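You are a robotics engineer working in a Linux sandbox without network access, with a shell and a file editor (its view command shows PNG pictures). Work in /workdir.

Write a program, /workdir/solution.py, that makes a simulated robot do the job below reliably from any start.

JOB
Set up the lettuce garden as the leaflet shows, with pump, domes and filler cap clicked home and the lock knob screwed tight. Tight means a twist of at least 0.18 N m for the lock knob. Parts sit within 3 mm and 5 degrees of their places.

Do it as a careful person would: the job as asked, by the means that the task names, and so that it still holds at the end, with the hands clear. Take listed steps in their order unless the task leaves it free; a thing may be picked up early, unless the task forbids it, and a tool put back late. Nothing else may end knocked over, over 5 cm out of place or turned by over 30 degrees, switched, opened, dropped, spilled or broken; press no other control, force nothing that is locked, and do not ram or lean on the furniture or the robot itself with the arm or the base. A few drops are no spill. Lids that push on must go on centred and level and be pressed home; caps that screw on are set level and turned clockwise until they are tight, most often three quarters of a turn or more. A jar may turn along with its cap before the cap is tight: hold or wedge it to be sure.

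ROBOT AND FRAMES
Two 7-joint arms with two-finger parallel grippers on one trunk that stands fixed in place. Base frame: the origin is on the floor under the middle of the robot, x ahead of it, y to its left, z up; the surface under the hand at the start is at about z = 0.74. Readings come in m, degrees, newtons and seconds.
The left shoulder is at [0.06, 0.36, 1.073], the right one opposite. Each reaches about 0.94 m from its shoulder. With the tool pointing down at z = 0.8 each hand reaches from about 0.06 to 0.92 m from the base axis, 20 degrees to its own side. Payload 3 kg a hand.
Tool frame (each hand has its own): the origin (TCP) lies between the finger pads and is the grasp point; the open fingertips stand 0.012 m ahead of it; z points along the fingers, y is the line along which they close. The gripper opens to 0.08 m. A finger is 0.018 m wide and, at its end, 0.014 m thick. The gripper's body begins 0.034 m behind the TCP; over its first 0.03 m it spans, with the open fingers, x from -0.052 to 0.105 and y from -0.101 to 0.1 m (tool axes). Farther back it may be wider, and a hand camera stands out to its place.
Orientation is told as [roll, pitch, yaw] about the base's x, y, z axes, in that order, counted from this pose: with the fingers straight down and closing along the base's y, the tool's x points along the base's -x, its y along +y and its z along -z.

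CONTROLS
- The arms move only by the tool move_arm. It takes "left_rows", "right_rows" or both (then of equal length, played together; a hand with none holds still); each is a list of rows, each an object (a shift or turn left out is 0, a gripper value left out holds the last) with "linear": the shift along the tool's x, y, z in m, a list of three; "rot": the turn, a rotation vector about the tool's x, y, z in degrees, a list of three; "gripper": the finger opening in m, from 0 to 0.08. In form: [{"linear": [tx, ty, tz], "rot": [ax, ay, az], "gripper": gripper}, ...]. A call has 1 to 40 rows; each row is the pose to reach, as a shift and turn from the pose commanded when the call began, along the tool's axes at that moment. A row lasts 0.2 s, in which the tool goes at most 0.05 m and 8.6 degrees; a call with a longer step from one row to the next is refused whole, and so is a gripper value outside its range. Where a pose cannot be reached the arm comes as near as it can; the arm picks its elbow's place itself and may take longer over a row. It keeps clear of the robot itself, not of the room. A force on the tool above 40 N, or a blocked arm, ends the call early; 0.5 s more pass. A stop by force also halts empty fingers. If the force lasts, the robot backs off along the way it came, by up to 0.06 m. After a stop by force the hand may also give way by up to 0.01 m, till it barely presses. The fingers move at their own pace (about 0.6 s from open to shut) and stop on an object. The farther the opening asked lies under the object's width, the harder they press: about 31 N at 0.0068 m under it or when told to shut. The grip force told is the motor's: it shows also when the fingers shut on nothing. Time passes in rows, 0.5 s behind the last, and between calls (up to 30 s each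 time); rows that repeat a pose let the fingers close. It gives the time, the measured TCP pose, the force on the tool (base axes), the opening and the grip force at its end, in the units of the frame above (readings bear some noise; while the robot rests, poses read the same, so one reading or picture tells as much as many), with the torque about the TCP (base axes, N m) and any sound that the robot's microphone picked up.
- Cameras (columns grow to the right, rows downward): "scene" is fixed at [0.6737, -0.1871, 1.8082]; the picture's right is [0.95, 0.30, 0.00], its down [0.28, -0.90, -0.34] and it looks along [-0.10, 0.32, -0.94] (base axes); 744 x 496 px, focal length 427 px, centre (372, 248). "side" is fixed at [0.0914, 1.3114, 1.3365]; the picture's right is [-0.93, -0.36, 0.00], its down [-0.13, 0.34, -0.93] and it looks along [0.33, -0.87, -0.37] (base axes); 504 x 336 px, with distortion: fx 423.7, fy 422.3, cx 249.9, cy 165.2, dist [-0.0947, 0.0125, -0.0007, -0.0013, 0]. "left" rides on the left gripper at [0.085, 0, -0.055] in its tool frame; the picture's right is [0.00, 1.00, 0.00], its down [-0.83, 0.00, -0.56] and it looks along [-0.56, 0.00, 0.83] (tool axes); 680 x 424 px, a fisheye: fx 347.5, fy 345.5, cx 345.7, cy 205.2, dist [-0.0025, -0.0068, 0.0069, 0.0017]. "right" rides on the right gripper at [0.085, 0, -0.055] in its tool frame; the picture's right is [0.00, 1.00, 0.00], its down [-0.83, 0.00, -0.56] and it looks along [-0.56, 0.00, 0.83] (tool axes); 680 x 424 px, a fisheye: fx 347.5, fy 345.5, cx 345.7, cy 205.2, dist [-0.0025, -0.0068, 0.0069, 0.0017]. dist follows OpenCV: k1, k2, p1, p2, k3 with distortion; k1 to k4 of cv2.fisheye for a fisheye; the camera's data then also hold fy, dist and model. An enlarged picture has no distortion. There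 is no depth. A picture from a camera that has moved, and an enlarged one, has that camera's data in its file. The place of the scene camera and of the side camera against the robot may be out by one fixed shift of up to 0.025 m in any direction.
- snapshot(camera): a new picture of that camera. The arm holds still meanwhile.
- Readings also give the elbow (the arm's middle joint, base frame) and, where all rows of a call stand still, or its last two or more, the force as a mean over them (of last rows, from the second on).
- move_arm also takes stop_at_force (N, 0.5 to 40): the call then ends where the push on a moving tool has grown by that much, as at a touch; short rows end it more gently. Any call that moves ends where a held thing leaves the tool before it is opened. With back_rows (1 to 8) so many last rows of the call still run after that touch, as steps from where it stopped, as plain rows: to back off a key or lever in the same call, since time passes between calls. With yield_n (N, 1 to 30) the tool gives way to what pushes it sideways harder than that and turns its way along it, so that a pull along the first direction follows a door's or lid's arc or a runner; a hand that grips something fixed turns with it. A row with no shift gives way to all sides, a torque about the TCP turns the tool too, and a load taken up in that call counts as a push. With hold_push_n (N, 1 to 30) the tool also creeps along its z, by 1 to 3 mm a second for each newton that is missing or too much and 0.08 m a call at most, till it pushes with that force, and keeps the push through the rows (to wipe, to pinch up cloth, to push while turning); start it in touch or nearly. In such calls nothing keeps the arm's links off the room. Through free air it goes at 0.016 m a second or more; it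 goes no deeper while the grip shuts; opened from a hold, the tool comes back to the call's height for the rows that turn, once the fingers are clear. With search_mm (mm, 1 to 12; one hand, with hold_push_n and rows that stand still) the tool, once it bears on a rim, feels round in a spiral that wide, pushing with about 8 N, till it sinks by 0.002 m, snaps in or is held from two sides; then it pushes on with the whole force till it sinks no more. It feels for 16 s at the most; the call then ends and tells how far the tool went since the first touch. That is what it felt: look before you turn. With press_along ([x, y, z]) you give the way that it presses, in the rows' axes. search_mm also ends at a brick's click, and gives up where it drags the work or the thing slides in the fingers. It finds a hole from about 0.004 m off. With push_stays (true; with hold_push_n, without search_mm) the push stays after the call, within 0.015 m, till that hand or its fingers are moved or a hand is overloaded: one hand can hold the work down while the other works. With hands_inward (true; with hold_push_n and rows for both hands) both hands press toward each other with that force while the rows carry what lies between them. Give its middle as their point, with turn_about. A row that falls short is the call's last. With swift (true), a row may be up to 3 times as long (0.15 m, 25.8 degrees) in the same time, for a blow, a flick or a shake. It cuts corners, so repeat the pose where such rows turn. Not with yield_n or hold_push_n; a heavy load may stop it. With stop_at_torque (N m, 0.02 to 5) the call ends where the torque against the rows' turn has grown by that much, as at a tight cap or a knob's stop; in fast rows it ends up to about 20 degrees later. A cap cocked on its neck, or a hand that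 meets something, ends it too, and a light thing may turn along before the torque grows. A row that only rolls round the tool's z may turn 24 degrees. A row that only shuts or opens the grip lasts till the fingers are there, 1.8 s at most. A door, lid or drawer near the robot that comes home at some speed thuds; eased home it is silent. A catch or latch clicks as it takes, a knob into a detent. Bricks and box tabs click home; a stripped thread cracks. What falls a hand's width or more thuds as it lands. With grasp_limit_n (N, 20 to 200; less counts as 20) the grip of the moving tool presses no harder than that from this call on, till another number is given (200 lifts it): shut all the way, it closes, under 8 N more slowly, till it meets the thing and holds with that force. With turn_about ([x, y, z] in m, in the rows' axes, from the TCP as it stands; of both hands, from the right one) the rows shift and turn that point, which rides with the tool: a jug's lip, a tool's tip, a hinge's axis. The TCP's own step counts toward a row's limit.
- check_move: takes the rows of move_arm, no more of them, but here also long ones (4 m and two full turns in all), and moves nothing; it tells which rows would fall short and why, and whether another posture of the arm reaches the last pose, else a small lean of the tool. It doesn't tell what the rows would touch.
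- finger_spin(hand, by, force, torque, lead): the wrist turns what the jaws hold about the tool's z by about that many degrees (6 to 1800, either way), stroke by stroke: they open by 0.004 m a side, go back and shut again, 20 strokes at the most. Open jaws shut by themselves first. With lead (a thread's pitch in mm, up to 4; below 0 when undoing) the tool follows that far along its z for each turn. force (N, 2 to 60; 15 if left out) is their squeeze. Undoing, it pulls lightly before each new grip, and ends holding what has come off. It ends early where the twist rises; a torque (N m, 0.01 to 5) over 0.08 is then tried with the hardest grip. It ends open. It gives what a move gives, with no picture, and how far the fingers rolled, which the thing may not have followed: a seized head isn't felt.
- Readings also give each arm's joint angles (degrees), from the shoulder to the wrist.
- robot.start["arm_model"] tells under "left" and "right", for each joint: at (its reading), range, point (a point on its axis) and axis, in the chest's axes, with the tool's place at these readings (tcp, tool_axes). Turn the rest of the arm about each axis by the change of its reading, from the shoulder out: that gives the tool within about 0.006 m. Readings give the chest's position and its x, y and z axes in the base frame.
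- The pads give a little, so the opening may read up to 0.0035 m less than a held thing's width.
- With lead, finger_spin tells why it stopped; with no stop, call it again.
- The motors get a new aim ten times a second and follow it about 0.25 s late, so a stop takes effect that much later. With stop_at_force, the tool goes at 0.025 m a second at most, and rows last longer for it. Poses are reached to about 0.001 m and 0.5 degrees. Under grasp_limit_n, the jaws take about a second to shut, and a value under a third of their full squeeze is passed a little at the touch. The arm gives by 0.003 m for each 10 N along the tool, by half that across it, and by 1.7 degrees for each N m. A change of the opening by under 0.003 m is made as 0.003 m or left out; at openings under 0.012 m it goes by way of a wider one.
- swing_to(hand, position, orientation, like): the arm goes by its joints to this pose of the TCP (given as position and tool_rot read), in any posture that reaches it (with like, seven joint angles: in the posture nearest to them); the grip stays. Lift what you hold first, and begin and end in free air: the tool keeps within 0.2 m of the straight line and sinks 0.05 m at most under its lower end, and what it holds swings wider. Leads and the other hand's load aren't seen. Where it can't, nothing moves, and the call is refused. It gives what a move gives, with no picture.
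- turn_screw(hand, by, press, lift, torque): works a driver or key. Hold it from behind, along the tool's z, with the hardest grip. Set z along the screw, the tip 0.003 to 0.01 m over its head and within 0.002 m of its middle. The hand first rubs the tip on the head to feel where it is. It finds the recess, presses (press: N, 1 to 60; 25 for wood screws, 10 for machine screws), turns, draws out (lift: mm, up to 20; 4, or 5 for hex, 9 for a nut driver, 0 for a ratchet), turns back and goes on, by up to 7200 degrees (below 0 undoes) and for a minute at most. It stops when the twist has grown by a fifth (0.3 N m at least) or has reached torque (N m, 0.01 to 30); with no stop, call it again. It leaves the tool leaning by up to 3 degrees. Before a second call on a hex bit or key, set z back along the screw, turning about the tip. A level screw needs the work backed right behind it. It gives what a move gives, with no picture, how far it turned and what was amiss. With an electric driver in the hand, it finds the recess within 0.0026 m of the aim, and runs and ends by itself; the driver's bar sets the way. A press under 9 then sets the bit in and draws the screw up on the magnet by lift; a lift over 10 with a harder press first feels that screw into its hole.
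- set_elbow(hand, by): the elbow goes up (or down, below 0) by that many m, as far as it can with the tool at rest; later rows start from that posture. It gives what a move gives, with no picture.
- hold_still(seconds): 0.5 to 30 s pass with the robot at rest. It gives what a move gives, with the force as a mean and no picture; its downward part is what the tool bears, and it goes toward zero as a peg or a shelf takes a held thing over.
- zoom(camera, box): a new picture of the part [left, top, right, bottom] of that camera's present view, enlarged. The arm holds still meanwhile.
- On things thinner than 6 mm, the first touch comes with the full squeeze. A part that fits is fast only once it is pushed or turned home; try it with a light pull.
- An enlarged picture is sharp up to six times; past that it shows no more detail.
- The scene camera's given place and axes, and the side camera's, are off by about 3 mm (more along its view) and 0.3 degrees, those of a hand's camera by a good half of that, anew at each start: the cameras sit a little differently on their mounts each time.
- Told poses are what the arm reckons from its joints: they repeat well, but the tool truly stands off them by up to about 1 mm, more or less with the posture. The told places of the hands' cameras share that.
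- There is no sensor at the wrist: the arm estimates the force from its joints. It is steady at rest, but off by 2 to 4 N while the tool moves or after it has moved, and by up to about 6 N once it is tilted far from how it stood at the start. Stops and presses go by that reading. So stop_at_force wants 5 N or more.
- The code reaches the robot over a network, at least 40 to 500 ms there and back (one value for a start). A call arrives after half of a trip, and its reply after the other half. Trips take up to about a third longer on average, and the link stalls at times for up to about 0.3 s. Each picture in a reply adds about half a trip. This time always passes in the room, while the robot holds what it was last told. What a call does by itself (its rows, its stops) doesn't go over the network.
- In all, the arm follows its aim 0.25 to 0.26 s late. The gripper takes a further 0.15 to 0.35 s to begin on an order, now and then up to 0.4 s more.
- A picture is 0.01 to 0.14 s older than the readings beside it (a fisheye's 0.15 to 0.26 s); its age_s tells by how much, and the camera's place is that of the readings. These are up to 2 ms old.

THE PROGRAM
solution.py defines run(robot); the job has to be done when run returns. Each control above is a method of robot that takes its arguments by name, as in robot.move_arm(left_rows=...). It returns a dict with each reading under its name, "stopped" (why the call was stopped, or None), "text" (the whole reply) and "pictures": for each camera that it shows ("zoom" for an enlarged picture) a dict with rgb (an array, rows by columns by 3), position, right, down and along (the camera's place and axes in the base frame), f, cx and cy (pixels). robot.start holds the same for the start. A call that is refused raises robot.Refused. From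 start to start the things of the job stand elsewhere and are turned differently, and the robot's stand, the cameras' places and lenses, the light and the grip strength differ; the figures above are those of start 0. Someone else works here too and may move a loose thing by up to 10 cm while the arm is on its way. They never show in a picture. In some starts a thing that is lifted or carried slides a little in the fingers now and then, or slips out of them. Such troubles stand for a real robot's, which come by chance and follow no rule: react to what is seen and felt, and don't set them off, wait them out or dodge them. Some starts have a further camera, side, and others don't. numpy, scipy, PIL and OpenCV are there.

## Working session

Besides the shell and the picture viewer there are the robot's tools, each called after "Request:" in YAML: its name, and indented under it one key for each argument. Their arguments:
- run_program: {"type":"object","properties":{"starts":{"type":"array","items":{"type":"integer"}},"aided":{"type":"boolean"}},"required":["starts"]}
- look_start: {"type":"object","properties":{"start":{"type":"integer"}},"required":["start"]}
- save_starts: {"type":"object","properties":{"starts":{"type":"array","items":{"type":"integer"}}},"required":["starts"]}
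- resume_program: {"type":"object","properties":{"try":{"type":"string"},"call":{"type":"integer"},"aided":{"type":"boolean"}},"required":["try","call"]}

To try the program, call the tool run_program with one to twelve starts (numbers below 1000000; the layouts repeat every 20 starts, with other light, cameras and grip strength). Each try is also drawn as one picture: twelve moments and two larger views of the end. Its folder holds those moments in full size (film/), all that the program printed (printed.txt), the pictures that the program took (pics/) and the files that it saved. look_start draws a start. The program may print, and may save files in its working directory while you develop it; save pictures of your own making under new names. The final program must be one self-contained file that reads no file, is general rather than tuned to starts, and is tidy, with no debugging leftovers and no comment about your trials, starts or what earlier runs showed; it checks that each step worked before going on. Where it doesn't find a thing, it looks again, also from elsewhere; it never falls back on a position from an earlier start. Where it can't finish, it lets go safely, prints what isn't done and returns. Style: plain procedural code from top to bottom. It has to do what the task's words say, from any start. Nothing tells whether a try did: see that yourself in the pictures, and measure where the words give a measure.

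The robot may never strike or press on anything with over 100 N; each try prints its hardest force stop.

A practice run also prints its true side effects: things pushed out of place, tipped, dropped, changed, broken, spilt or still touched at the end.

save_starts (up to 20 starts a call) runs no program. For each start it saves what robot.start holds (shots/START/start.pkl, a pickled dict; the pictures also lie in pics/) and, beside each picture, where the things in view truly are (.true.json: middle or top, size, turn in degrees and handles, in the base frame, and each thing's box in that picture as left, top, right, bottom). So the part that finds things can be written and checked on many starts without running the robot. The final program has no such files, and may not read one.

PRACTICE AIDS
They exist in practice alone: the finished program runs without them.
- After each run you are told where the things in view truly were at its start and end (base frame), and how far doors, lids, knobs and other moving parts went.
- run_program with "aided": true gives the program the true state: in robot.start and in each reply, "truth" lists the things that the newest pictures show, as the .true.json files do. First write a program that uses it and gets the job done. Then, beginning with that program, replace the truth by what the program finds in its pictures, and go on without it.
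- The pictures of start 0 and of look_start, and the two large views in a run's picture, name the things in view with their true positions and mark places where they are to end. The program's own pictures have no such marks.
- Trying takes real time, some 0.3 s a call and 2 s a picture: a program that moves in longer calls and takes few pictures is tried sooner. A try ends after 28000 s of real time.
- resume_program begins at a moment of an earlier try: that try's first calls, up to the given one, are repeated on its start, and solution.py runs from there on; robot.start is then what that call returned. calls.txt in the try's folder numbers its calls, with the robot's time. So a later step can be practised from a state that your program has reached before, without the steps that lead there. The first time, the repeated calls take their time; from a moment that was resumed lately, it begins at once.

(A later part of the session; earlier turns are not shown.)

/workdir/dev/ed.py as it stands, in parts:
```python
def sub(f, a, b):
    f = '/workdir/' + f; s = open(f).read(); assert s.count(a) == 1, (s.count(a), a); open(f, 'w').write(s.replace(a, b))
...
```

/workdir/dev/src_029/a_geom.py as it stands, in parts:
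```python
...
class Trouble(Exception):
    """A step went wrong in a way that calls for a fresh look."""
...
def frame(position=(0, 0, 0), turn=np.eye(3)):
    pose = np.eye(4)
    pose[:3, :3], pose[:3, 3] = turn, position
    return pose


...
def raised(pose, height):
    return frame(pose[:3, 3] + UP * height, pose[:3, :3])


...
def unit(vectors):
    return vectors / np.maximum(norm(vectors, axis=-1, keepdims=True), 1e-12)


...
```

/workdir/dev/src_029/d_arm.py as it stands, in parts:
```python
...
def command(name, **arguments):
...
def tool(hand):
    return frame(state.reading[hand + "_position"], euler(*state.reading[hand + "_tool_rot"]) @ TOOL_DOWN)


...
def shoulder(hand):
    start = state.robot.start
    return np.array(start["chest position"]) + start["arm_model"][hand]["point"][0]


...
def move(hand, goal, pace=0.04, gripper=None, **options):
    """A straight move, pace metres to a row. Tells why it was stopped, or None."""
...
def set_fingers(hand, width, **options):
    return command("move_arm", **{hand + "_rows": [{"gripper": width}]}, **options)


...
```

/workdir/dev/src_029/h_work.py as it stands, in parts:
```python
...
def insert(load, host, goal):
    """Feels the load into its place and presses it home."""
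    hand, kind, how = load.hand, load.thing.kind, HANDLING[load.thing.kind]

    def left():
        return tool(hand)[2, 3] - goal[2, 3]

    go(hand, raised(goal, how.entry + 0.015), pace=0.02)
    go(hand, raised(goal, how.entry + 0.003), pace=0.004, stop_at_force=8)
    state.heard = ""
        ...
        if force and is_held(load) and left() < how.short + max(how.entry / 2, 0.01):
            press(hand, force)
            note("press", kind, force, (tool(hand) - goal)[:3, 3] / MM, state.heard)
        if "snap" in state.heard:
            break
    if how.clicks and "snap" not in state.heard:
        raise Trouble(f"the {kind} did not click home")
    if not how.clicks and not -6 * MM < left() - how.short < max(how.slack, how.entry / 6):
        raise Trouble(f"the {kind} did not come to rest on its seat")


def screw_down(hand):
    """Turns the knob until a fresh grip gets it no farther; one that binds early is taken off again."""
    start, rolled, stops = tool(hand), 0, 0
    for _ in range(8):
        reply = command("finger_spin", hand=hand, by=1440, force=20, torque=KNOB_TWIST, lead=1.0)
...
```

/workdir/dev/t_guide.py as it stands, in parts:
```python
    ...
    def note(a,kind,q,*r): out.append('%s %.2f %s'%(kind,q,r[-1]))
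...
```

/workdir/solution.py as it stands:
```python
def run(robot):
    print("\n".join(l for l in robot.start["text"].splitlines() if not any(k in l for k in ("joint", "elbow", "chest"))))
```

```bash
cd /workdir; grep -h -A1 "entry pump" runs/02[3-8]*/log.txt runs/031*/log.txt | grep hold_push | sed -e 's/ E=\[[^]]*\]//' -e 's/ J=\[[^]]*\]//' -e 's/ r=\[[^]]*\]//' | cut -c1-260 | head -50; grep -B4 -A5 "entry pump" runs/031*/log.txt | sed -e 's/ E=\[[^]]*\]//' -e 's/ J=\[[^]]*\]//' | cut -c1-300
```

```text
   .103 t=166.4 move_arm {'left_rows': 8, 'hold_push_n': 25} p=[0.6036, 0.0486, 0.7973] F=[-9.4, 4.5, 25.9] M=[0.11, 0.14, 0.08] w=0.0075 g=36.6 STOP=None | heard: snap
   .103 t=161.7 move_arm {'left_rows': 8, 'hold_push_n': 25} p=[0.6939, 0.1026, 0.7968] F=[-7.9, 3.0, 24.2] M=[0.18, 0.22, 0.16] w=0.0075 g=30.6 STOP=None | heard: snap
   .103 t=195.9 move_arm {'left_rows': 8, 'hold_push_n': 25} p=[0.4698, -0.0015, 0.7957] F=[-7.1, 10.0, 24.9] M=[-0.08, 0.11, 0.05] w=0.0076 g=34.9 STOP=None | heard: snap
   .103 t=173.6 move_arm {'left_rows': 8, 'hold_push_n': 25} p=[0.7105, -0.018, 0.7969] F=[-4.6, 5.6, 23.6] M=[0.21, 0.43, 0.11] w=0.0075 g=31.4 STOP=None | heard: snap
   .103 t=176.1 move_arm {'left_rows': 8, 'hold_push_n': 25} p=[0.5747, 0.1526, 0.7969] F=[-12.3, 0.5, 24.1] M=[0.36, 0.1, 0.18] w=0.0076 g=30.0 STOP=None | heard: snap
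   .103 t=174.4 move_arm {'left_rows': 8, 'hold_push_n': 25} p=[0.6399, 0.1409, 0.7966] F=[-7.7, 2.5, 24.5] M=[0.05, 0.01, 0.14] w=0.0074 g=41.9 STOP=None | heard: snap
   .103 t=200.5 move_arm {'left_rows': 8, 'hold_push_n': 25} p=[0.4698, -0.0014, 0.7956] F=[-7.8, 7.8, 25.9] M=[-0.06, 0.07, 0.05] w=0.0076 g=33.8 STOP=None | heard: snap
   .103 t=179.9 move_arm {'left_rows': 8, 'hold_push_n': 25} p=[0.4796, -0.0241, 0.7967] F=[-6.1, 5.9, 24.5] M=[-0.13, -0.13, 0.17] w=0.0072 g=40.0 STOP=None | head pan, tilt: [-0.1, 48.6] / heard: snap
   .103 t=176.3 move_arm {'left_rows': 8, 'hold_push_n': 25} p=[0.637, 0.0338, 0.7966] F=[-10.0, 5.0, 24.4] M=[0.02, 0.21, 0.04] w=0.0075 g=43.8 STOP=None | heard: snap
   .103 t=177.8 move_arm {'left_rows': 8, 'hold_push_n': 25} p=[0.5763, -0.0057, 0.7965] F=[-8.3, 4.8, 23.0] M=[0.38, 0.13, -0.15] w=0.0076 g=30.3 STOP=None | heard: snap
   .103 t=187.9 move_arm {'left_rows': 8, 'hold_push_n': 25} p=[0.5285, 0.0557, 0.7978] F=[-8.4, 6.5, 25.4] M=[-0.07, 0.11, 0.04] w=0.0074 g=38.8 STOP=None | heard: snap
   .103 t=193.1 move_arm {'left_rows': 8, 'hold_push_n': 25} p=[0.5678, 0.027, 0.7967] F=[-5.3, 4.9, 23.0] M=[0.07, 0.02, 0.23] w=0.0074 g=43.6 STOP=None | heard: snap
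   .103 t=196.5 move_arm {'left_rows': 8, 'hold_push_n': 25} p=[0.4701, -0.0016, 0.7954] F=[-6.8, 5.3, 24.6] M=[0.09, 0.2, 0.01] w=0.0076 g=33.8 STOP=None | heard: snap
   .103 t=190.5 move_arm {'left_rows': 8, 'hold_push_n': 25} p=[0.5671, 0.0276, 0.7966] F=[-7.2, 5.9, 25.2] M=[0.06, 0.12, 0.17] w=0.0074 g=43.8 STOP=None | heard: snap
   .103 t=200.9 move_arm {'left_rows': 8, 'hold_push_n': 25} p=[0.6488, -0.0208, 0.7978] F=[-9.6, 5.2, 24.3] M=[0.06, 0.05, 0.1] w=0.0074 g=37.4 STOP=None | heard: snap
   .103 t=189.3 move_arm {'left_rows': 8, 'hold_push_n': 25} p=[0.4986, 0.0814, 0.7965] F=[-7.9, 6.5, 25.8] M=[0.27, 0.24, -0.09] w=0.0074 g=23.0 STOP=None | heard: snap
   .103 t=164.7 move_arm {'left_rows': 8, 'hold_push_n': 25} p=[0.6824, 0.095, 0.7978] F=[-7.7, 0.4, 23.6] M=[0.23, 0.29, 0.04] w=0.0073 g=42.8 STOP=None | heard: snap
   .135 t=236.1 move_arm {'left_rows': 8, 'hold_push_n': 25} p=[0.5711, 0.0089, 0.7964] F=[-9.2, 5.5, 25.2] M=[0.08, 0.36, 0.18] w=0.0076 g=39.5 STOP=None | heard: snap
   .103 t=159.5 move_arm {'left_rows': 8, 'hold_push_n': 25} p=[0.5739, 0.1535, 0.7963] F=[-7.3, 4.5, 24.7] M=[-0.06, 0.24, -0.19] w=0.0075 g=30.9 STOP=None | heard: snap
   .103 t=177.0 move_arm {'left_rows': 8, 'hold_push_n': 25} p=[0.6406, 0.1413, 0.7968] F=[-10.1, 2.9, 24.3] M=[0.31, 0.35, -0.15] w=0.0075 g=35.9 STOP=None | heard: snap
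   .103 t=163.4 move_arm {'left_rows': 8, 'hold_push_n': 25} p=[0.4793, -0.0239, 0.7968] F=[-6.9, 6.1, 22.5] M=[-0.13, 0.0, 0.01] w=0.0072 g=44.0 STOP=None | heard: snap
   .103 t=187.8 move_arm {'left_rows': 8, 'hold_push_n': 25} p=[0.6366, 0.0335, 0.7962] F=[-8.7, 3.7, 24.7] M=[0.14, 0.34, -0.04] w=0.0075 g=35.0 STOP=None | heard: snap
   .103 t=181.4 move_arm {'left_rows': 8, 'hold_push_n': 25} p=[0.5808, 0.1404, 0.7977] F=[-5.6, 5.2, 23.0] M=[0.0, 0.41, -0.02] w=0.0077 g=26.3 STOP=None | heard: snap
   .103 t=156.2 move_arm {'left_rows': 8, 'hold_push_n': 25} p=[0.7102, -0.0177, 0.7964] F=[-9.5, 6.7, 24.1] M=[0.14, 0.29, 0.05] w=0.0072 g=43.1 STOP=None | heard: snap
   .103 t=189.3 move_arm {'left_rows': 8, 'hold_push_n': 25} p=[0.4989, 0.0819, 0.7964] F=[-5.2, 3.3, 23.4] M=[0.12, 0.33, 0.08] w=0.0076 g=29.9 STOP=None | heard: snap
#99 v25 c38 host base 0.61 [-0.47 -0.24  0.61] 0.065 err [-0.6 -0.5  0.6] yaw -0 tilt 0
   .100 t=182.4 move_arm {'left_rows': 1} p=[0.499, 0.0826, 0.8225] r=[0.0, 0.0, -131.0] F=[1.1, 0.3, -0.2] M=[-0.1, 0.2, 0.08] w=0.0072 g=30.1 STOP=None | 
   .101 t=184.4 move_arm {'left_rows': 6, 'stop_at_force': 8} p=[0.4993, 0.0823, 0.8101] r=[0.5, -0.1, -131.5] F=[2.0, 0.6, 0.3] M=[-0.05, 0.29, 0.04] w=0.0072 g=30.4 STOP=None | 
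   .102 t=186.8 move_arm {'left_rows': 8, 'stop_at_force': 6} p=[0.4984, 0.0823, 0.801] r=[0.0, -0.1, -131.4] F=[0.4, -0.1, 0.3] M=[-0.02, 0.07, 0.06] w=0.0072 g=29.7 STOP=None | 
#102 v25 c38 entry pump  [-0.36 -0.09  3.68]
   .103 t=189.3 move_arm {'left_rows': 8, 'hold_push_n': 25} p=[0.4989, 0.0819, 0.7964] r=[0.0, 0.0, -131.5] F=[-5.2, 3.3, 23.4] M=[0.12, 0.33, 0.08] w=0.0076 g=29.9 STOP=None | heard: snap
#103 v25 c38 press pump 25 [ 0.14 -0.49 -0.92] heard: snap
   .104 t=191.5 move_arm {'left_rows': 1} p=[0.4986, 0.082, 0.7964] r=[0.0, -0.1, -131.5] F=[0.9, -0.1, 0.1] M=[-0.03, 0.16, 0.11] w=0.0144 g=0.1 STOP=None | 
   .105 t=193.5 move_arm {'left_rows': 6} p=[0.4988, 0.0826, 0.846] r=[0.0, -0.1, -131.5] F=[1.6, -1.0, -0.5] M=[-0.01, 0.19, -0.18] w=0.0144 g=0.2 STOP=None | 
#105 v25 c38 way deck hand=left yaw=270 lean=0 turn=0 effort=26.3
```

```bash
cd /workdir && python - <<'EOF'
import sys; sys.path.insert(0,'dev')
from ed import sub
sub('src/h_work.py','''    """Feels the load into its place and presses it home."""''','''    """Feels the load into its place and presses it home. A basket that the press has dragged aside is slid back."""''')
sub('src/h_work.py','''        raise Trouble(f"the {kind} did not come to rest on its seat")


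def screw_down''','''        raise Trouble(f"the {kind} did not come to rest on its seat")
    if kind == "dome":
        move(hand, raised(goal, left()), pace=0.001, stop_at_force=6)
        note("centred", kind, (tool(hand) - goal)[:3, 3] / MM)


def screw_down''')
EOF
dev/mk.sh dev/m_run.py
```

```text
1534 solution.py
```

Request:
run_program:
  starts: [116,119,120,121,122,111]
  aided: true

```text
start 116: the program ran to its end; ended at 1166 s after 685 calls; force stops 0; side effects: none; picture: runs/038_start116/film.png
truly, at the start (base frame, m): garden base middle [0.621, -0.044, 0.782], turned -14.0 degrees; grow deck middle [0.667, 0.257, 0.757], turned -89.0 degrees; water gauge middle [0.633, 0.116, 0.785], turned -89.0 degrees; grow basket middle [0.565, 0.326, 0.771], turned -89.0 degrees; seed plug middle [0.506, 0.325, 0.774], turned -89.0 degrees; grow basket middle [0.567, 0.258, 0.771], turned -89.0 degrees; seed plug middle [0.508, 0.257, 0.774], turned -89.0 degrees; grow basket middle [0.568, 0.19, 0.771], turned -89.0 degrees; seed plug middle [0.509, 0.189, 0.774], turned -89.0 degrees; grow basket middle [0.57, 0.122, 0.771], turned -89.0 degrees; seed plug middle [0.511, 0.121, 0.774], turned -89.0 degrees; lamp post middle [0.695, -0.455, 0.859], turned -90.0 degrees; lamp hood middle [0.649, -0.313, 0.757], turned -90.0 degrees; water pump middle [0.698, 0.117, 0.768], turned -89.0 degrees; grow dome middle [0.453, -0.22, 0.758], turned 54.0 degrees; grow dome middle [0.512, -0.301, 0.762], turned -90.0 degrees
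truly, at the end (base frame, m): garden base middle [0.621, -0.043, 0.782], turned -14.0 degrees; grow deck middle [0.618, -0.057, 0.832], turned -14.0 degrees; water gauge middle [0.627, -0.023, 0.811], turned -43.0 degrees; grow basket middle [0.552, -0.069, 0.812], turned -58.0 degrees; seed plug middle [0.551, -0.068, 0.819], turned -88.0 degrees; grow basket middle [0.565, -0.016, 0.812], turned -56.0 degrees; seed plug middle [0.566, -0.015, 0.819], turned -57.0 degrees; grow basket middle [0.672, -0.098, 0.812], turned -58.0 degrees; seed plug middle [0.672, -0.099, 0.819], turned -118.0 degrees; grow basket middle [0.686, -0.046, 0.812], turned -149.0 degrees; seed plug middle [0.686, -0.046, 0.819], turned -89.0 degrees; lamp post middle [0.636, 0.014, 0.881], turned -104.0 degrees; lamp hood middle [0.623, -0.037, 0.978], turned -14.0 degrees; water pump middle [0.617, -0.057, 0.77], turned -13.0 degrees; grow dome middle [0.686, -0.046, 0.855], turned 68.0 degrees; grow dome middle [0.565, -0.016, 0.855], turned -75.0 degrees
At the hood: the hood has slipped.
The lettuce garden is set up.

start 119: the program ran to its end; ended at 1252 s after 671 calls; force stops 0; side effects: none; picture: runs/038_start119/film.png
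truly, at the start (base frame, m): garden base middle [0.703, -0.005, 0.782], turned 27.0 degrees; grow deck middle [0.762, 0.315, 0.757], turned -90.0 degrees; water gauge middle [0.725, 0.175, 0.785], turned -90.0 degrees; grow basket middle [0.662, 0.387, 0.771], turned -90.0 degrees; seed plug middle [0.603, 0.387, 0.774], turned -90.0 degrees; grow basket middle [0.662, 0.319, 0.771], turned -90.0 degrees; seed plug middle [0.603, 0.319, 0.774], turned -90.0 degrees; grow basket middle [0.662, 0.251, 0.771], turned -90.0 degrees; seed plug middle [0.603, 0.251, 0.774], turned -90.0 degrees; grow basket middle [0.662, 0.183, 0.771], turned -90.0 degrees; seed plug middle [0.603, 0.183, 0.774], turned -90.0 degrees; lamp post middle [0.801, -0.421, 0.859], turned -86.0 degrees; lamp hood middle [0.744, -0.283, 0.757], turned -86.0 degrees; water pump middle [0.79, 0.175, 0.768], turned -90.0 degrees; grow dome middle [0.602, -0.216, 0.762], turned -86.0 degrees; grow dome middle [0.607, -0.281, 0.762], turned -86.0 degrees
truly, at the end (base frame, m): garden base middle [0.703, -0.005, 0.782], turned 27.0 degrees; grow deck middle [0.71, -0.016, 0.832], turned 27.0 degrees; water gauge middle [0.693, 0.016, 0.811], turned -123.0 degrees; grow basket middle [0.668, -0.069, 0.812], turned -107.0 degrees; seed plug middle [0.668, -0.069, 0.819], turned -62.0 degrees; grow basket middle [0.643, -0.02, 0.812], turned -107.0 degrees; seed plug middle [0.643, -0.021, 0.819], turned -62.0 degrees; grow basket middle [0.778, -0.012, 0.812], turned -167.0 degrees; seed plug middle [0.779, -0.012, 0.819], turned -106.0 degrees; grow basket middle [0.752, 0.037, 0.812], turned -122.0 degrees; seed plug middle [0.752, 0.037, 0.819], turned -93.0 degrees; lamp post middle [0.676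, 0.048, 0.881], turned -63.0 degrees; lamp hood middle [0.7, 0.001, 0.978], turned 27.0 degrees; water pump middle [0.709, -0.017, 0.77], turned -153.0 degrees; grow dome middle [0.752, 0.037, 0.855], turned -118.0 degrees; grow dome middle [0.778, -0.012, 0.855], turned -55.0 degrees
The lettuce garden is set up.

start 120: the program ran to its end; ended at 1372 s after 780 calls; force stops 0; side effects: none; picture: runs/038_start120/film.png
truly, at the start (base frame, m): garden base middle [0.588, 0.155, 0.782], turned -84.0 degrees; grow deck middle [0.612, 0.465, 0.757], turned -90.0 degrees; water gauge middle [0.575, 0.325, 0.785], turned -90.0 degrees; grow basket middle [0.512, 0.537, 0.771], turned -90.0 degrees; seed plug middle [0.453, 0.537, 0.774], turned -90.0 degrees; grow basket middle [0.512, 0.469, 0.771], turned -90.0 degrees; seed plug middle [0.453, 0.469, 0.774], turned -90.0 degrees; grow basket middle [0.512, 0.401, 0.771], turned -90.0 degrees; seed plug middle [0.453, 0.401, 0.774], turned -90.0 degrees; grow basket middle [0.512, 0.333, 0.771], turned -90.0 degrees; seed plug middle [0.453, 0.333, 0.774], turned -90.0 degrees; lamp post middle [0.655, -0.269, 0.859], turned -91.0 degrees; lamp hood middle [0.611, -0.126, 0.757], turned -91.0 degrees; water pump middle [0.64, 0.325, 0.768], turned -90.0 degrees; grow dome middle [0.457, 0.064, 0.758], turned -30.0 degrees; grow dome middle [0.475, -0.112, 0.762], turned -91.0 degrees
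truly, at the end (base frame, m): garden base middle [0.589, 0.152, 0.782], turned -85.0 degrees; grow deck middle [0.576, 0.151, 0.832], turned -85.0 degrees; water gauge middle [0.613, 0.154, 0.811], turned -99.0 degrees; grow basket middle [0.61, 0.092, 0.812], turned -85.0 degrees; seed plug middle [0.61, 0.092, 0.819], turned -84.0 degrees; grow basket middle [0.556, 0.086, 0.812], turned -131.0 degrees; seed plug middle [0.555, 0.086, 0.819], turned -115.0 degrees; grow basket middle [0.544, 0.211, 0.812], turned -128.0 degrees; seed plug middle [0.598, 0.214, 0.819], turned -113.0 degrees; grow basket middle [0.598, 0.214, 0.812], turned -52.0 degrees; seed plug middle [0.544, 0.211, 0.819], turned -53.0 degrees; lamp post middle [0.648, 0.158, 0.881], turned -85.0 degrees; lamp hood middle [0.596, 0.153, 0.978], turned -85.0 degrees; water pump middle [0.576, 0.151, 0.77], turned -84.0 degrees; grow dome middle [0.544, 0.211, 0.855], turned -28.0 degrees; grow dome middle [0.598, 0.214, 0.855], turned -41.0 degrees
At the pump: the base is not where it was.
At the pump: the base is not where it was.
At the deck: the base is not where it was.
At the gauge: the deck is not where it was.
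The lettuce garden is set up.

start 121: the program ran to its end; ended at 1391 s after 693 calls; force stops 0; side effects: none; picture: runs/038_start121/film.png
truly, at the start (base frame, m): garden base middle [0.641, 0.155, 0.782], turned -7.0 degrees; grow deck middle [0.717, 0.445, 0.757], turned -87.0 degrees; water gauge middle [0.688, 0.303, 0.785], turned -87.0 degrees; grow basket middle [0.613, 0.511, 0.771], turned -87.0 degrees; seed plug middle [0.554, 0.508, 0.774], turned -87.0 degrees; grow basket middle [0.617, 0.443, 0.771], turned -87.0 degrees; seed plug middle [0.558, 0.44, 0.774], turned -87.0 degrees; grow basket middle [0.621, 0.376, 0.771], turned -87.0 degrees; seed plug middle [0.562, 0.372, 0.774], turned -87.0 degrees; grow basket middle [0.625, 0.308, 0.771], turned -87.0 degrees; seed plug middle [0.566, 0.304, 0.774], turned -87.0 degrees; lamp post middle [0.755, -0.273, 0.859], turned -93.0 degrees; lamp hood middle [0.717, -0.129, 0.757], turned -93.0 degrees; water pump middle [0.753, 0.307, 0.768], turned -87.0 degrees; grow dome middle [0.719, 0.031, 0.758], turned -104.0 degrees; grow dome middle [0.581, -0.109, 0.762], turned -93.0 degrees
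truly, at the end (base frame, m): garden base middle [0.642, 0.156, 0.782], turned -7.0 degrees; grow deck middle [0.641, 0.142, 0.832], turned -7.0 degrees; water gauge middle [0.646, 0.178, 0.811], turned -34.0 degrees; grow basket middle [0.7, 0.108, 0.812], turned -169.0 degrees; seed plug middle [0.707, 0.161, 0.819], turned -84.0 degrees; grow basket middle [0.582, 0.178, 0.812], turned -49.0 degrees; seed plug middle [0.701, 0.107, 0.819], turned -66.0 degrees; grow basket middle [0.575, 0.124, 0.812], turned -79.0 degrees; seed plug middle [0.575, 0.125, 0.819], turned -65.0 degrees; grow basket middle [0.706, 0.161, 0.812], turned -52.0 degrees; seed plug middle [0.581, 0.178, 0.819], turned -65.0 degrees; lamp post middle [0.649, 0.215, 0.881], turned -97.0 degrees; lamp hood middle [0.642, 0.163, 0.978], turned -7.0 degrees; water pump middle [0.64, 0.142, 0.77], turned -7.0 degrees; grow dome middle [0.706, 0.161, 0.855], turned 174.0 degrees; grow dome middle [0.582, 0.178, 0.855], turned -103.0 degrees
The lettuce garden is set up.

start 122: the program ran to its end; ended at 1172 s after 660 calls; force stops 0; side effects: none; picture: runs/038_start122/film.png
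truly, at the start (base frame, m): garden base middle [0.48, -0.009, 0.782], turned -3.0 degrees; grow deck middle [0.612, 0.265, 0.757], turned -90.0 degrees; water gauge middle [0.575, 0.125, 0.785], turned -90.0 degrees; grow basket middle [0.512, 0.337, 0.771], turned -90.0 degrees; seed plug middle [0.453, 0.337, 0.774], turned -90.0 degrees; grow basket middle [0.512, 0.269, 0.771], turned -90.0 degrees; seed plug middle [0.453, 0.269, 0.774], turned -90.0 degrees; grow basket middle [0.512, 0.201, 0.771], turned -90.0 degrees; seed plug middle [0.453, 0.201, 0.774], turned -90.0 degrees; grow basket middle [0.512, 0.133, 0.771], turned -90.0 degrees; seed plug middle [0.453, 0.133, 0.774], turned -90.0 degrees; lamp post middle [0.653, -0.432, 0.859], turned -81.0 degrees; lamp hood middle [0.585, -0.299, 0.757], turned -81.0 degrees; water pump middle [0.64, 0.125, 0.768], turned -90.0 degrees; grow dome middle [0.411, -0.133, 0.758], turned 44.0 degrees; grow dome middle [0.449, -0.308, 0.762], turned -81.0 degrees
truly, at the end (base frame, m): garden base middle [0.481, -0.007, 0.782], turned -3.0 degrees; grow deck middle [0.481, -0.021, 0.832], turned -3.0 degrees; water gauge middle [0.483, 0.016, 0.811], turned -92.0 degrees; grow basket middle [0.418, -0.044, 0.812], turned -137.0 degrees; seed plug middle [0.418, -0.044, 0.819], turned -63.0 degrees; grow basket middle [0.421, 0.01, 0.812], turned -48.0 degrees; seed plug middle [0.421, 0.01, 0.819], turned -62.0 degrees; grow basket middle [0.543, -0.05, 0.812], turned -52.0 degrees; seed plug middle [0.543, -0.051, 0.819], turned -64.0 degrees; grow basket middle [0.545, 0.004, 0.812], turned -47.0 degrees; seed plug middle [0.545, 0.004, 0.819], turned -47.0 degrees; lamp post middle [0.484, 0.052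, 0.881], turned -93.0 degrees; lamp hood middle [0.481, -0.001, 0.978], turned -3.0 degrees; water pump middle [0.48, -0.021, 0.77], turned -2.0 degrees; grow dome middle [0.545, 0.004, 0.855], turned 42.0 degrees; grow dome middle [0.421, 0.01, 0.855], turned -54.0 degrees
The lettuce garden is set up.

start 111: the program ran to its end; ended at 1290 s after 661 calls; force stops 0; side effects: none; picture: runs/038_start111/film.png
truly, at the start (base frame, m): garden base middle [0.513, 0.084, 0.782], turned -83.0 degrees; grow deck middle [0.565, 0.404, 0.757], turned -87.0 degrees; water gauge middle [0.535, 0.262, 0.785], turned -87.0 degrees; grow basket middle [0.461, 0.471, 0.771], turned -87.0 degrees; seed plug middle [0.402, 0.468, 0.774], turned -87.0 degrees; grow basket middle [0.464, 0.403, 0.771], turned -87.0 degrees; seed plug middle [0.406, 0.4, 0.774], turned -87.0 degrees; grow basket middle [0.468, 0.335, 0.771], turned -87.0 degrees; seed plug middle [0.409, 0.332, 0.774], turned -87.0 degrees; grow basket middle [0.471, 0.267, 0.771], turned -87.0 degrees; seed plug middle [0.412, 0.264, 0.774], turned -87.0 degrees; lamp post middle [0.588, -0.311, 0.859], turned -91.0 degrees; lamp hood middle [0.543, -0.168, 0.757], turned -91.0 degrees; water pump middle [0.6, 0.265, 0.768], turned -87.0 degrees; grow dome middle [0.359, 0.032, 0.758], turned 107.0 degrees; grow dome middle [0.407, -0.154, 0.762], turned -91.0 degrees
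truly, at the end (base frame, m): garden base middle [0.514, 0.083, 0.782], turned -83.0 degrees; grow deck middle [0.5, 0.081, 0.832], turned -83.0 degrees; water gauge middle [0.536, 0.085, 0.811], turned -95.0 degrees; grow basket middle [0.481, 0.016, 0.812], turned -78.0 degrees; seed plug middle [0.482, 0.017, 0.819], turned -58.0 degrees; grow basket middle [0.52, 0.147, 0.812], turned -128.0 degrees; seed plug middle [0.52, 0.147, 0.819], turned -71.0 degrees; grow basket middle [0.467, 0.139, 0.812], turned -125.0 degrees; seed plug middle [0.466, 0.138, 0.819], turned -66.0 degrees; grow basket middle [0.535, 0.023, 0.812], turned -37.0 degrees; seed plug middle [0.534, 0.023, 0.819], turned -85.0 degrees; lamp post middle [0.572, 0.09, 0.881], turned -83.0 degrees; lamp hood middle [0.52, 0.083, 0.978], turned -84.0 degrees; water pump middle [0.5, 0.082, 0.77], turned -83.0 degrees; grow dome middle [0.467, 0.139, 0.855], turned 114.0 degrees; grow dome middle [0.535, 0.023, 0.855], turned -84.0 degrees
The lettuce garden is set up.
```

```bash
cd /workdir; python /tmp/st2.py runs/038* | grep -v "^\[\|^ \|true max" | head -40; grep -h "centred\|press dome" runs/038*/log.txt | cut -d' ' -f4- | paste - - | head -30; grep -h "TROUBLE" -B6 runs/038_start120/log.txt | grep "^#" | cut -c1-200; echo; grep -h "TROUBLE" -B5 -A12 runs/038_start116/log.txt | sed -e 's/ E=\[[^]]*\]//' -e 's/ J=\[[^]]*\]//' | cut -c1-300
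```

```text
0deckLOCAL@deck        6 mean [0.72 0.57] std [0.28 0.52] rms 1.09 top [1.1 1.2 1.6]
0deckLOCAL@cap         6 mean [0.55 0.59] std [0.41 0.53] rms 1.05 top [1.  1.1 1.6]
0deckLOCAL@gauge       6 mean [0.24 0.39] std [0.54 0.56] rms 0.9 top [0.9 1.  1.6]
0deckLOCAL@basket      6 mean [0.28 0.23] std [0.57 0.82] rms 1.06 top [1.  1.5 1.6]
0deckLOCAL@plug        6 mean [0.28 0.23] std [0.57 0.82] rms 1.06 top [1.  1.5 1.6]
0deckLOCAL@dome        6 mean [0.57 0.42] std [0.42 0.54] rms 0.98 top [0.9 1.  1.6]
0deckLOCAL@post        6 mean [0.55 0.26] std [0.43 0.53] rms 0.91 top [0.7 1.  1.6]
0deckLOCAL@hood        6 mean [0.55 0.26] std [0.43 0.53] rms 0.91 top [0.7 1.  1.6]
1deck@deck             6 mean [0.72 0.14] std [0.18 0.79] rms 1.09 top [1.1 1.2 1.6]
1deck@cap              6 mean [0.72 0.31] std [0.18 0.67] rms 1.05 top [1.  1.1 1.6]
1deck@gauge            6 mean [0.39 0.14] std [0.5  0.63] rms 0.9 top [0.9 1.  1.6]
1deck@basket           6 mean [ 0.39 -0.02] std [0.5  0.85] rms 1.06 top [1.  1.5 1.6]
1deck@plug             6 mean [ 0.39 -0.02] std [0.5  0.85] rms 1.06 top [1.  1.5 1.6]
1deck@dome             6 mean [0.72 0.14] std [0.18 0.63] rms 0.98 top [0.9 1.  1.6]
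1deck@post             6 mean [0.55 0.14] std [0.34 0.63] rms 0.91 top [0.7 1.  1.6]
1deck@hood             6 mean [0.55 0.14] std [0.34 0.63] rms 0.91 top [0.7 1.  1.6]
2basket@basket         24 mean [ 0.17 -0.37] std [0.68 0.66] rms 1.04 top [1.4 1.4 2.5]
2basket@plug           24 mean [ 0.21 -0.37] std [0.81 0.66] rms 1.13 top [1.9 1.9 2.5]
2basket@dome           24 mean [0.54 0.25] std [0.71 0.74] rms 1.19 top [1.7 1.8 1.9]
2basket@post           24 mean [0.54 0.25] std [0.71 0.74] rms 1.19 top [1.7 1.8 1.9]
2basket@hood           24 mean [0.54 0.25] std [0.71 0.74] rms 1.19 top [1.7 1.8 1.9]
3plug@plug             24 mean [-0.04 -0.17] std [0.45 0.37] rms 0.61 top [1.  1.  1.4]
3plug@dome             24 mean [0. 0.] std [0.65 0.65] rms 0.91 top [1.4 1.4 1.4]
3plug@post             24 mean [0. 0.] std [0.65 0.65] rms 0.91 top [1.4 1.4 1.4]
3plug@hood             24 mean [0. 0.] std [0.65 0.65] rms 0.91 top [1.4 1.4 1.4]
4plugbase@plug         24 mean [ 0.55 -0.56] std [0.88 0.99] rms 1.54 top [2.3 2.5 2.9]
4plugbase@dome         24 mean [1.26 0.39] std [0.92 0.97] rms 1.88 top [2.6 2.6 2.7]
4plugbase@post         24 mean [1.09 0.39] std [0.97 0.97] rms 1.8 top [2.6 2.6 2.7]
4plugbase@hood         24 mean [1.09 0.39] std [0.97 0.97] rms 1.8 top [2.6 2.6 2.7]
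Counter({(0, 0): 10, (1, 1): 6, (1, 0): 4, (0, 1): 4})
Counter({(0, 0): 16, (1, 0): 4, (0, 1): 3, (1, 1): 1})
2basket@dome [2 5 4 5 3 5 0 0 0 0 0 0 0 0 0]
4plugbase@dome [1 1 0 2 4 8 5 2 1 0 0 0 0 0 0]
0deckLOCAL@dome [0 1 4 0 1 0 0 0 0 0 0 0 0 0 0]
press dome 20 [0.55 0.14 0.31] heard: snap	centred dome [0.65 0.04 0.31]
press dome 20 [0.18 1.46 0.58] heard: snap	centred dome [0.18 1.56 0.58]
press dome 20 [ 1.41  0.66 -3.33] heard: snap	centred dome [ 1.31  0.76 -3.43]
press dome 20 [-0.27  0.91  1.58] heard: snap	centred dome [-0.17  1.11  1.48]
press dome 20 [0.8  0.65 0.45] heard: snap	centred dome [1.1  0.65 0.45]
press dome 20 [0.81 0.42 0.33] heard: snap	centred dome [1.01 0.32 0.43]
press dome 20 [1.07 0.88 0.2 ] heard: snap	centred dome [1.07 0.78 0.2 ]
press dome 20 [1.   0.47 0.08] heard: snap	centred dome [ 1.1   0.57 -0.02]
press dome 20 [ 1.2   0.01 -0.18] heard: snap	centred dome [ 1.3   0.21 -0.18]
press dome 20 [0.86 0.36 0.6 ] heard: snap	centred dome [0.66 0.26 0.6 ]
press dome 20 [ 1.28  0.21 -0.64] heard: snap	centred dome [ 1.18  0.21 -0.54]
press dome 20 [0.58 0.66 0.29] heard: snap	centred dome [0.78 0.76 0.29]
press dome 20 [ 0.16 -0.19  0.51] heard: snap	centred dome [ 0.36 -0.29  0.51]
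press dome 20 [ 0.64 -0.44  0.24] heard: snap	centred dome [ 0.74 -0.34  0.24]
press dome 20 [1.01 0.5  0.05] heard: snap	centred dome [0.91 0.8  0.05]
press dome 20 [0.94 0.73 0.17] heard: snap	centred dome [1.04 0.93 0.17]
press dome 20 [0.49 0.73 0.62] heard: snap	centred dome [0.49 1.03 0.62]
press dome 20 [ 0.82 -0.38  0.2 ] heard: snap	centred dome [ 0.72 -0.38  0.2 ]
press dome 20 [0.5  0.91 0.44] heard: snap	centred dome [0.5  0.81 0.44]
press dome 20 [0.11 1.14 0.39] heard: snap	centred dome [0.11 1.34 0.19]
press dome 20 [ 0.68  0.58 -0.29] heard: snap	centred dome [ 0.68  0.58 -0.29]
press dome 20 [0.83 0.95 0.31] heard: snap	centred dome [0.93 0.75 0.31]
press dome 20 [0.7037, 0.8012, 0.8347] heard: snap	centred dome [0.6  0.7  0.63]
press dome 20 [0.68 0.52 0.2 ] heard: snap	centred dome [0.68 0.52 0.1 ]
#79 v20 c45 pinned base 0.332 [1.93 0.02 1.21] err [ 1.  -0.8  1.2] yaw -0 tilt 0
#79 v20 c45 TROUBLE pump the base is not where it was
#102 v25 c49 pinned base 0.298 [0.45 0.7  1.36] err [ 0.9 -0.6  1.4] yaw -0 tilt 0
#102 v25 c49 TROUBLE pump the base is not where it was
#164 v38 c56 pinned base 0.227 [0.11 0.17 1.52] err [ 0.8 -0.7  1.5] yaw -0 tilt 0
#164 v38 c56 TROUBLE deck the base is not where it was
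#281 v62 c65 gripped gauge 0.0133 [ 0.1   0.17 -0.15]
#286 v63 c65 hold kept gauge 0.821 0.796 [-0.21  0.15 -0.01] [-0.25 -0.32  0.  ] err [1.  0.1 1.5] yaw 0 tilt 0
#290 v65 c66 host deck 0.43 [ 2.51 -0.28  0.09] 0.0681 err [ 2.  -1.3  0.1] yaw 1 tilt 0
#290 v65 c66 TROUBLE gauge the deck is not where it was

   .609 t=882.7 move_arm {'right_rows': 6, 'stop_at_force': 6} p=[0.6292, -0.3127, 0.7699] r=[0.1, 0.0, 0.2] F=[0.8, -1.1, 1.9] M=[-0.08, 0.26, 0.08] w=0.0359 g=0.1 STOP=None | 
   .610 t=883.9 move_arm {'right_rows': 1, 'grasp_limit_n': 60} p=[0.6291, -0.3127, 0.77] r=[0.1, 0.0, 0.2] F=[-0.1, -0.8, 4.0] M=[0.23, 0.31, 0.01] w=0.0216 g=34.2 STOP=None | 
#610 v129 c83 gripped hood 0.0216 [ 0.54  0.14 -1.03]
   .611 t=885.3 move_arm {'right_rows': 4} p=[0.6283, -0.3127, 0.7824] r=[0.1, 0.0, 0.2] F=[0.3, -1.2, 0.0] M=[0.11, 0.25, -0.13] w=0.0216 g=33.4 STOP=None | 
   .612 t=886.7 move_arm {'right_rows': 9} p=[0.6285, -0.3129, 0.9001] r=[0.1, -0.1, 0.2] F=[0.5, -1.1, 0.2] M=[0.04, 0.13, -0.02] w=0.0 g=26.9 STOP=stopped in row 5 (right hand): the held thing left the tool; the commanded pose is now the measured one | stopped in row 5 (right hand): the held thing
#612 v129 c83 TROUBLE hood the hood has slipped
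   .613 t=887.5 move_arm {'left_rows': 1} p=[0.3803, 0.4204, 1.1295] r=[0.1, 0.2, 0.3] F=[-1.0, -0.3, -0.2] M=[0.18, -0.15, 0.02] w=0.0798 g=0.1 STOP=None | 
   .614 t=888.6 move_arm {'right_rows': 1} p=[0.6285, -0.3128, 0.9004] r=[0.1, 0.0, 0.2] F=[0.4, -0.9, 0.7] M=[-0.01, 0.16, 0.03] w=0.0141 g=0.1 STOP=None | 
   .615 t=892.1 move_arm {'right_rows': 11, 'stop_at_force': 20} p=[0.6281, -0.3131, 0.9703] r=[0.1, -0.1, 0.2] F=[1.5, -1.2, 1.7] M=[0.07, 0.43, -0.01] w=0.0141 g=0.1 STOP=None | 
   .616 t=893.9 move_arm {'right_rows': 6} p=[0.6275, -0.3124, 1.1178] r=[0.1, 0.0, 0.2] F=[1.4, -0.9, 2.0] M=[0.12, 0.41, 0.16] w=0.0141 g=0.0 STOP=None | 
   .617 t=895.1 swing_to {'hand': 'right', 'position': [0.6188655119457492, -0.312868505165863, 1.117461701371901], 'like': [4.424354606347083, 9.5647231710864, 0.0, 100.22616766381654, 0.0, 70.20910916509708, 4.424354606347076], 'orientation': [0.0, 14.000000000000007, 0.0]} p=[0.6192, -0.3126, 1.1
   .618 t=896.4 move_arm {'right_rows': 1} p=[0.6185, -0.3135, 1.1176] r=[-0.4, 14.0, -0.3] F=[0.8, -1.2, 1.9] M=[-0.06, 0.15, 0.11] w=0.0796 g=0.1 STOP=None | 
   .621 t=899.4 swing_to {'hand': 'right', 'position': [0.5146976960983098, -0.37661057848890944, 1.1176], 'like': [-3.3393686361818635, -20.53274548847564, 0.0, 133.48249808220382, 0.0, 67.05024740627184, -33.339368636181874], 'orientation': [3.1805546814635168e-15, -4.999999999999981, 30.0]} p=[0.
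   .622 t=900.1 move_arm {'right_rows': 1} p=[0.5145, -0.377, 1.0956] r=[0.0, -4.9, 29.7] F=[0.2, -0.5, 2.0] M=[0.02, 0.17, -0.16] w=0.0796 g=0.0 STOP=None | 
#624 v131 c84 seek hood 2 0.935 [-0.24  2.88 -0.29] err [-0.1 -0.8 -0.3] yaw -0 tilt 0
#624 v131 c84 way hood hand=right yaw=90 lean=0 turn=0 effort=26.9
   .625 t=903.7 swing_to {'hand': 'right', 'position': [0.6277818293629074, -0.3080783855158385, 1.0953], 'like': [5.223026815995528, 2.902402509737044, 0.0, 111.25906221148584, 0.0, 65.83853527877713, 6.553835435763052], 'orientation': [0.00022337099264564304, 0.0005947718814572695, -1.330808619767
   .626 t=905.9 move_arm {'right_rows': 8} p=[0.6276, -0.3082, 0.8896] r=[0.0, 0.0, -1.3] F=[0.4, -0.8, 2.0] M=[-0.02, 0.08, 0.13] w=0.0796 g=0.0 STOP=None | 
```

```bash
cd /workdir && grep -B3 -A4 "press dome" runs/038_start119/log.txt | sed -e 's/ E=\[[^]]*\]//' -e 's/ J=\[[^]]*\]//' | cut -c1-260 | head -20; cat src/[a-d]_*.py > solution.py; cat >> solution.py <<'EOF'
def run(robot):
    state.robot, state.reading = robot, robot.start
    hand = min(HANDS, key=lambda h: tool(h)[2, 3])
    start = tool(hand); goal = frame([-0.001, -0.0006, 0]) @ start
    for k in range(5):
        move(hand, goal, pace=0.001, stop_at_force=6)
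        r = state.reading
        print(k, ((tool(hand) - start)[:3, 3] / MM).round(1), r[hand + "_wrist_force"], r["stopped"],
              [(t["name"][-5:], t["centre"]) for t in r.get("truth", []) if t["name"].endswith(("deck", "base")) or norm(np.array(t["centre"][:2]) - start[:2, 3]) < 0.01])
EOF
```

```text
   .498 t=795.6 move_arm {'right_rows': 6, 'stop_at_force': 6} p=[0.6685, -0.0692, 0.862] r=[0.5, -0.7, -17.8] F=[0.8, -0.7, 1.9] M=[0.0, 0.32, 0.23] w=0.0347 g=27.1 STOP=stopped in row 6 (right hand): the force on the tool changed by as much as was asked; the
#498 v111 c74 entry dome STOPPED [ 0.4  -0.09  1.72]
   .499 t=797.9 move_arm {'right_rows': 8, 'hold_push_n': 20} p=[0.6693, -0.0691, 0.8601] r=[0.5, -1.0, -17.9] F=[-5.3, -3.6, 20.4] M=[-0.22, 0.23, 0.1] w=0.0343 g=26.3 STOP=None | heard: snap
#499 v111 c74 press dome 20 [ 1.2   0.01 -0.18] heard: snap
   .500 t=799.4 move_arm {'right_rows': 4, 'stop_at_force': 6} p=[0.6694, -0.0689, 0.8601] r=[0.1, -0.7, -17.9] F=[-2.7, -2.9, 18.2] M=[-0.04, 0.05, 0.14] w=0.0343 g=26.0 STOP=None | 
#500 v111 c74 centred dome [ 1.3   0.21 -0.18]
   .501 t=801.6 move_arm {'right_rows': 1} p=[0.6692, -0.0689, 0.8603] r=[0.1, -0.7, -17.9] F=[0.3, 0.1, -0.1] M=[0.01, 0.16, 0.25] w=0.0434 g=0.1 STOP=None | 
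   .502 t=803.5 move_arm {'right_rows': 5} p=[0.6676, -0.0691, 0.9095] r=[0.1, -0.2, -17.9] F=[-0.1, -0.5, -1.6] M=[0.13, 0.18, 0.15] w=0.0434 g=0.1 STOP=None | 
--
   .523 t=834.8 move_arm {'right_rows': 6, 'stop_at_force': 6} p=[0.6428, -0.0202, 0.8623] r=[0.1, -0.3, -17.7] F=[-0.4, 0.3, 3.3] M=[-0.12, 0.02, 0.11] w=0.0343 g=26.8 STOP=None | 
#523 v115 c75 entry dome  [0.66 0.06 1.6 ]
   .524 t=837.1 move_arm {'right_rows': 8, 'hold_push_n': 20} p=[0.643, -0.0199, 0.8613] r=[0.1, -0.4, -17.7] F=[-4.6, -4.0, 19.0] M=[-0.19, 0.34, 0.11] w=0.0343 g=26.7 STOP=None | heard: snap
#524 v115 c75 press dome 20 [0.86 0.36 0.6 ] heard: snap
   .525 t=838.0 move_arm {'right_rows': 1, 'stop_at_force': 6} p=[0.6428, -0.02, 0.8613] r=[0.2, -0.4, -17.7] F=[-3.5, -2.2, 18.5] M=[-0.16, 0.31, 0.11] w=0.0343 g=26.8 STOP=None | 
#525 v115 c75 centred dome [0.66 0.26 0.6 ]
   .526 t=839.8 move_arm {'right_rows': 1} p=[0.6427, -0.0201, 0.8613] r=[0.0, -0.2, -17.7] F=[0.2, 0.4, 0.4] M=[-0.04, 0.13, 0.08] w=0.043 g=0.2 STOP=None | 
   .527 t=841.7 move_arm {'right_rows': 6} p=[0.6407, -0.0203, 0.911] r=[0.0, -0.6, -18.1] F=[0.4, 1.0, -2.6] M=[-0.06, 0.19, 0.18] w=0.043 g=0.1 STOP=None | 
--
   .548 t=873.5 move_arm {'right_rows': 6, 'stop_at_force': 6} p=[0.7784, -0.0123, 0.8616] r=[0.4, -12.4, -18.1] F=[0.3, 1.6, 2.6] M=[-0.01, 0.23, 0.02] w=0.0347 g=27.1 STOP=None | 
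#548 v119 c76 entry dome  [0.28 0.01 1.76]
```

```bash
cd /workdir && cat > dev/m_probe.py <<'EOF'
def show(tag, hand, start):
    r = state.reading
    print(tag, ((tool(hand) - start)[:3, 3] / MM).round(1), r[hand + "_wrist_force"], r["stopped"], state.heard,
          [(t["name"][-5:], t["centre"]) for t in r.get("truth", []) if t["name"].endswith(("deck", "base")) or norm(np.array(t["centre"][:2]) - start[:2, 3]) < 0.01])
    state.heard = ""
def pr(hand, force, tilt=0, shift=(0, 0, 0)):
    R = tool(hand)[:3, :3]
    inward = unit((shoulder(hand) - tool(hand)[:3, 3]) * [1, 1, 0])
    command("move_arm", **{hand + "_rows": [{"linear": (R.T @ np.array(shift) * min(1, (k + 1) / 5)).tolist()} for k in range(8)]}, hold_push_n=force, press_along=(R.T @ unit(-UP + tilt * inward)).tolist())
def run(robot):
    state.robot, state.reading = robot, robot.start
    hand = min(HANDS, key=lambda h: tool(h)[2, 3]); start = tool(hand)
    show("start", hand, start)
    PROBE
    set_fingers(hand, 0.0433); show("open", hand, start)
    move(hand, raised(tool(hand), 0.05), pace=0.02); show("up", hand, start)
    state.reading = robot.snapshot(camera=hand); state.reading.setdefault(hand + "_position", None)
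    print([(t["name"][-5:], t["centre"]) for t in state.reading.get("truth", []) if t["name"].endswith(("deck", "base")) or norm(np.array(t["centre"][:2]) - start[:2, 3]) < 0.01])
EOF
cat > dev/probe.sh <<'EOF'
#!/bin/bash
cd /workdir; cat src/[a-d]_*.py > solution.py; python - "$1" <<'EOP' >> solution.py
import sys
print(open('dev/m_probe.py').read().replace('PROBE', sys.argv[1]))
EOP
python -m py_compile solution.py
EOF
chmod +x dev/probe.sh; dev/probe.sh 'pr(hand,20); show("p20",hand,start); pr(hand,4); show("p4",hand,start); pr(hand,4,0,(start-tool(hand))[:3,3]*[1,1,0]); show("back",hand,start); pr(hand,4,0,(start-tool(hand))[:3,3]*[1,1,0]); show("back",hand,start)'
```

```text
(no output)
```

Request:
resume_program:
  try: "038_start119"
  call: 498
  aided: true

```text
start 119: the program ran to its end; ended at 808 s after 7 calls; force stops 0; side effects: none; picture: runs/039_start119/film.png
truly, at the start (base frame, m): garden base middle [0.703, -0.005, 0.782], turned 27.0 degrees; grow deck middle [0.762, 0.315, 0.757], turned -90.0 degrees; water gauge middle [0.725, 0.175, 0.785], turned -90.0 degrees; grow basket middle [0.662, 0.387, 0.771], turned -90.0 degrees; seed plug middle [0.603, 0.387, 0.774], turned -90.0 degrees; grow basket middle [0.662, 0.319, 0.771], turned -90.0 degrees; seed plug middle [0.603, 0.319, 0.774], turned -90.0 degrees; grow basket middle [0.662, 0.251, 0.771], turned -90.0 degrees; seed plug middle [0.603, 0.251, 0.774], turned -90.0 degrees; grow basket middle [0.662, 0.183, 0.771], turned -90.0 degrees; seed plug middle [0.603, 0.183, 0.774], turned -90.0 degrees; lamp post middle [0.801, -0.421, 0.859], turned -86.0 degrees; lamp hood middle [0.744, -0.283, 0.757], turned -86.0 degrees; water pump middle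 [0.79, 0.175, 0.768], turned -90.0 degrees; grow dome middle [0.602, -0.216, 0.762], turned -86.0 degrees; grow dome middle [0.607, -0.281, 0.762], turned -86.0 degrees
truly, at the end (base frame, m): garden base middle [0.703, -0.005, 0.782], turned 27.0 degrees; grow deck middle [0.71, -0.016, 0.832], turned 27.0 degrees; water gauge middle [0.693, 0.016, 0.811], turned -123.0 degrees; grow basket middle [0.667, -0.069, 0.812], turned -107.0 degrees; seed plug middle [0.667, -0.069, 0.819], turned -62.0 degrees; grow basket middle [0.642, -0.02, 0.812], turned -107.0 degrees; seed plug middle [0.642, -0.021, 0.819], turned -62.0 degrees; grow basket middle [0.778, -0.012, 0.812], turned -168.0 degrees; seed plug middle [0.778, -0.012, 0.819], turned -107.0 degrees; grow basket middle [0.752, 0.037, 0.812], turned -123.0 degrees; seed plug middle [0.752, 0.036, 0.819], turned -93.0 degrees; lamp post middle [0.801, -0.421, 0.859], turned -86.0 degrees; lamp hood middle [0.744, -0.283, 0.757], turned -86.0 degrees; water pump middle [0.709, -0.017, 0.77], turned -153.0 degrees; grow dome middle [0.602, -0.216, 0.762], turned -86.0 degrees; grow dome middle [0.607, -0.281, 0.762], turned -86.0 degrees
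start [0. 0. 0.] [0.8, -0.7, 1.9] stopped in row 6 (right hand): the force on the tool changed by as much as was asked; the commanded pose now lies on the row's line, as far along as the tool got  [(' base', [0.703, -0.005, 0.782]), (' deck', [0.71, -0.016, 0.832]), ('asket', [0.667, -0.069, 0.812]), (' plug', [0.667, -0.069, 0.819])]
p20 [ 1.   0.1 -2.4] [-5.3, -3.6, 20.4] None heard: snap [(' base', [0.703, -0.005, 0.782]), (' deck', [0.71, -0.016, 0.832]), ('asket', [0.668, -0.069, 0.812]), (' plug', [0.668, -0.069, 0.819])]
p4 [ 0.6  0.3 -2.3] [0.1, -0.2, 4.1] None  [(' base', [0.703, -0.005, 0.782]), (' deck', [0.71, -0.016, 0.832]), ('asket', [0.667, -0.068, 0.813]), (' plug', [0.667, -0.069, 0.819])]
back [-0.2  0.  -1.8] [0.5, 0.1, 3.7] None  [(' base', [0.703, -0.005, 0.782]), (' deck', [0.71, -0.016, 0.832]), ('asket', [0.667, -0.069, 0.813]), (' plug', [0.667, -0.069, 0.819])]
back [-0.3  0.  -1.8] [0.3, 0.2, 3.7] None  [(' base', [0.703, -0.005, 0.782]), (' deck', [0.71, -0.016, 0.832]), ('asket', [0.667, -0.069, 0.813]), (' plug', [0.667, -0.069, 0.819])]
open [-0.2 -0.3 -4.7] [0.4, 0.6, -0.7] None  [(' base', [0.703, -0.005, 0.782]), (' deck', [0.71, -0.016, 0.832]), ('asket', [0.667, -0.069, 0.812]), (' plug', [0.667, -0.069, 0.819])]
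up [-0.6 -0.1 45.5] [-0.6, -0.2, -0.8] None  [(' base', [0.703, -0.005, 0.782]), (' deck', [0.71, -0.016, 0.832]), ('asket', [0.667, -0.069, 0.812]), (' plug', [0.667, -0.069, 0.819])]
[(' base', [0.703, -0.005, 0.782]), (' deck', [0.71, -0.016, 0.832]), ('asket', [0.667, -0.069, 0.812]), (' plug', [0.667, -0.069, 0.819])]
```

```bash
cd /workdir && dev/probe.sh 'pr(hand,20,0.25); show("p20 tilt",hand,start)'
```

```text
(no output)
```

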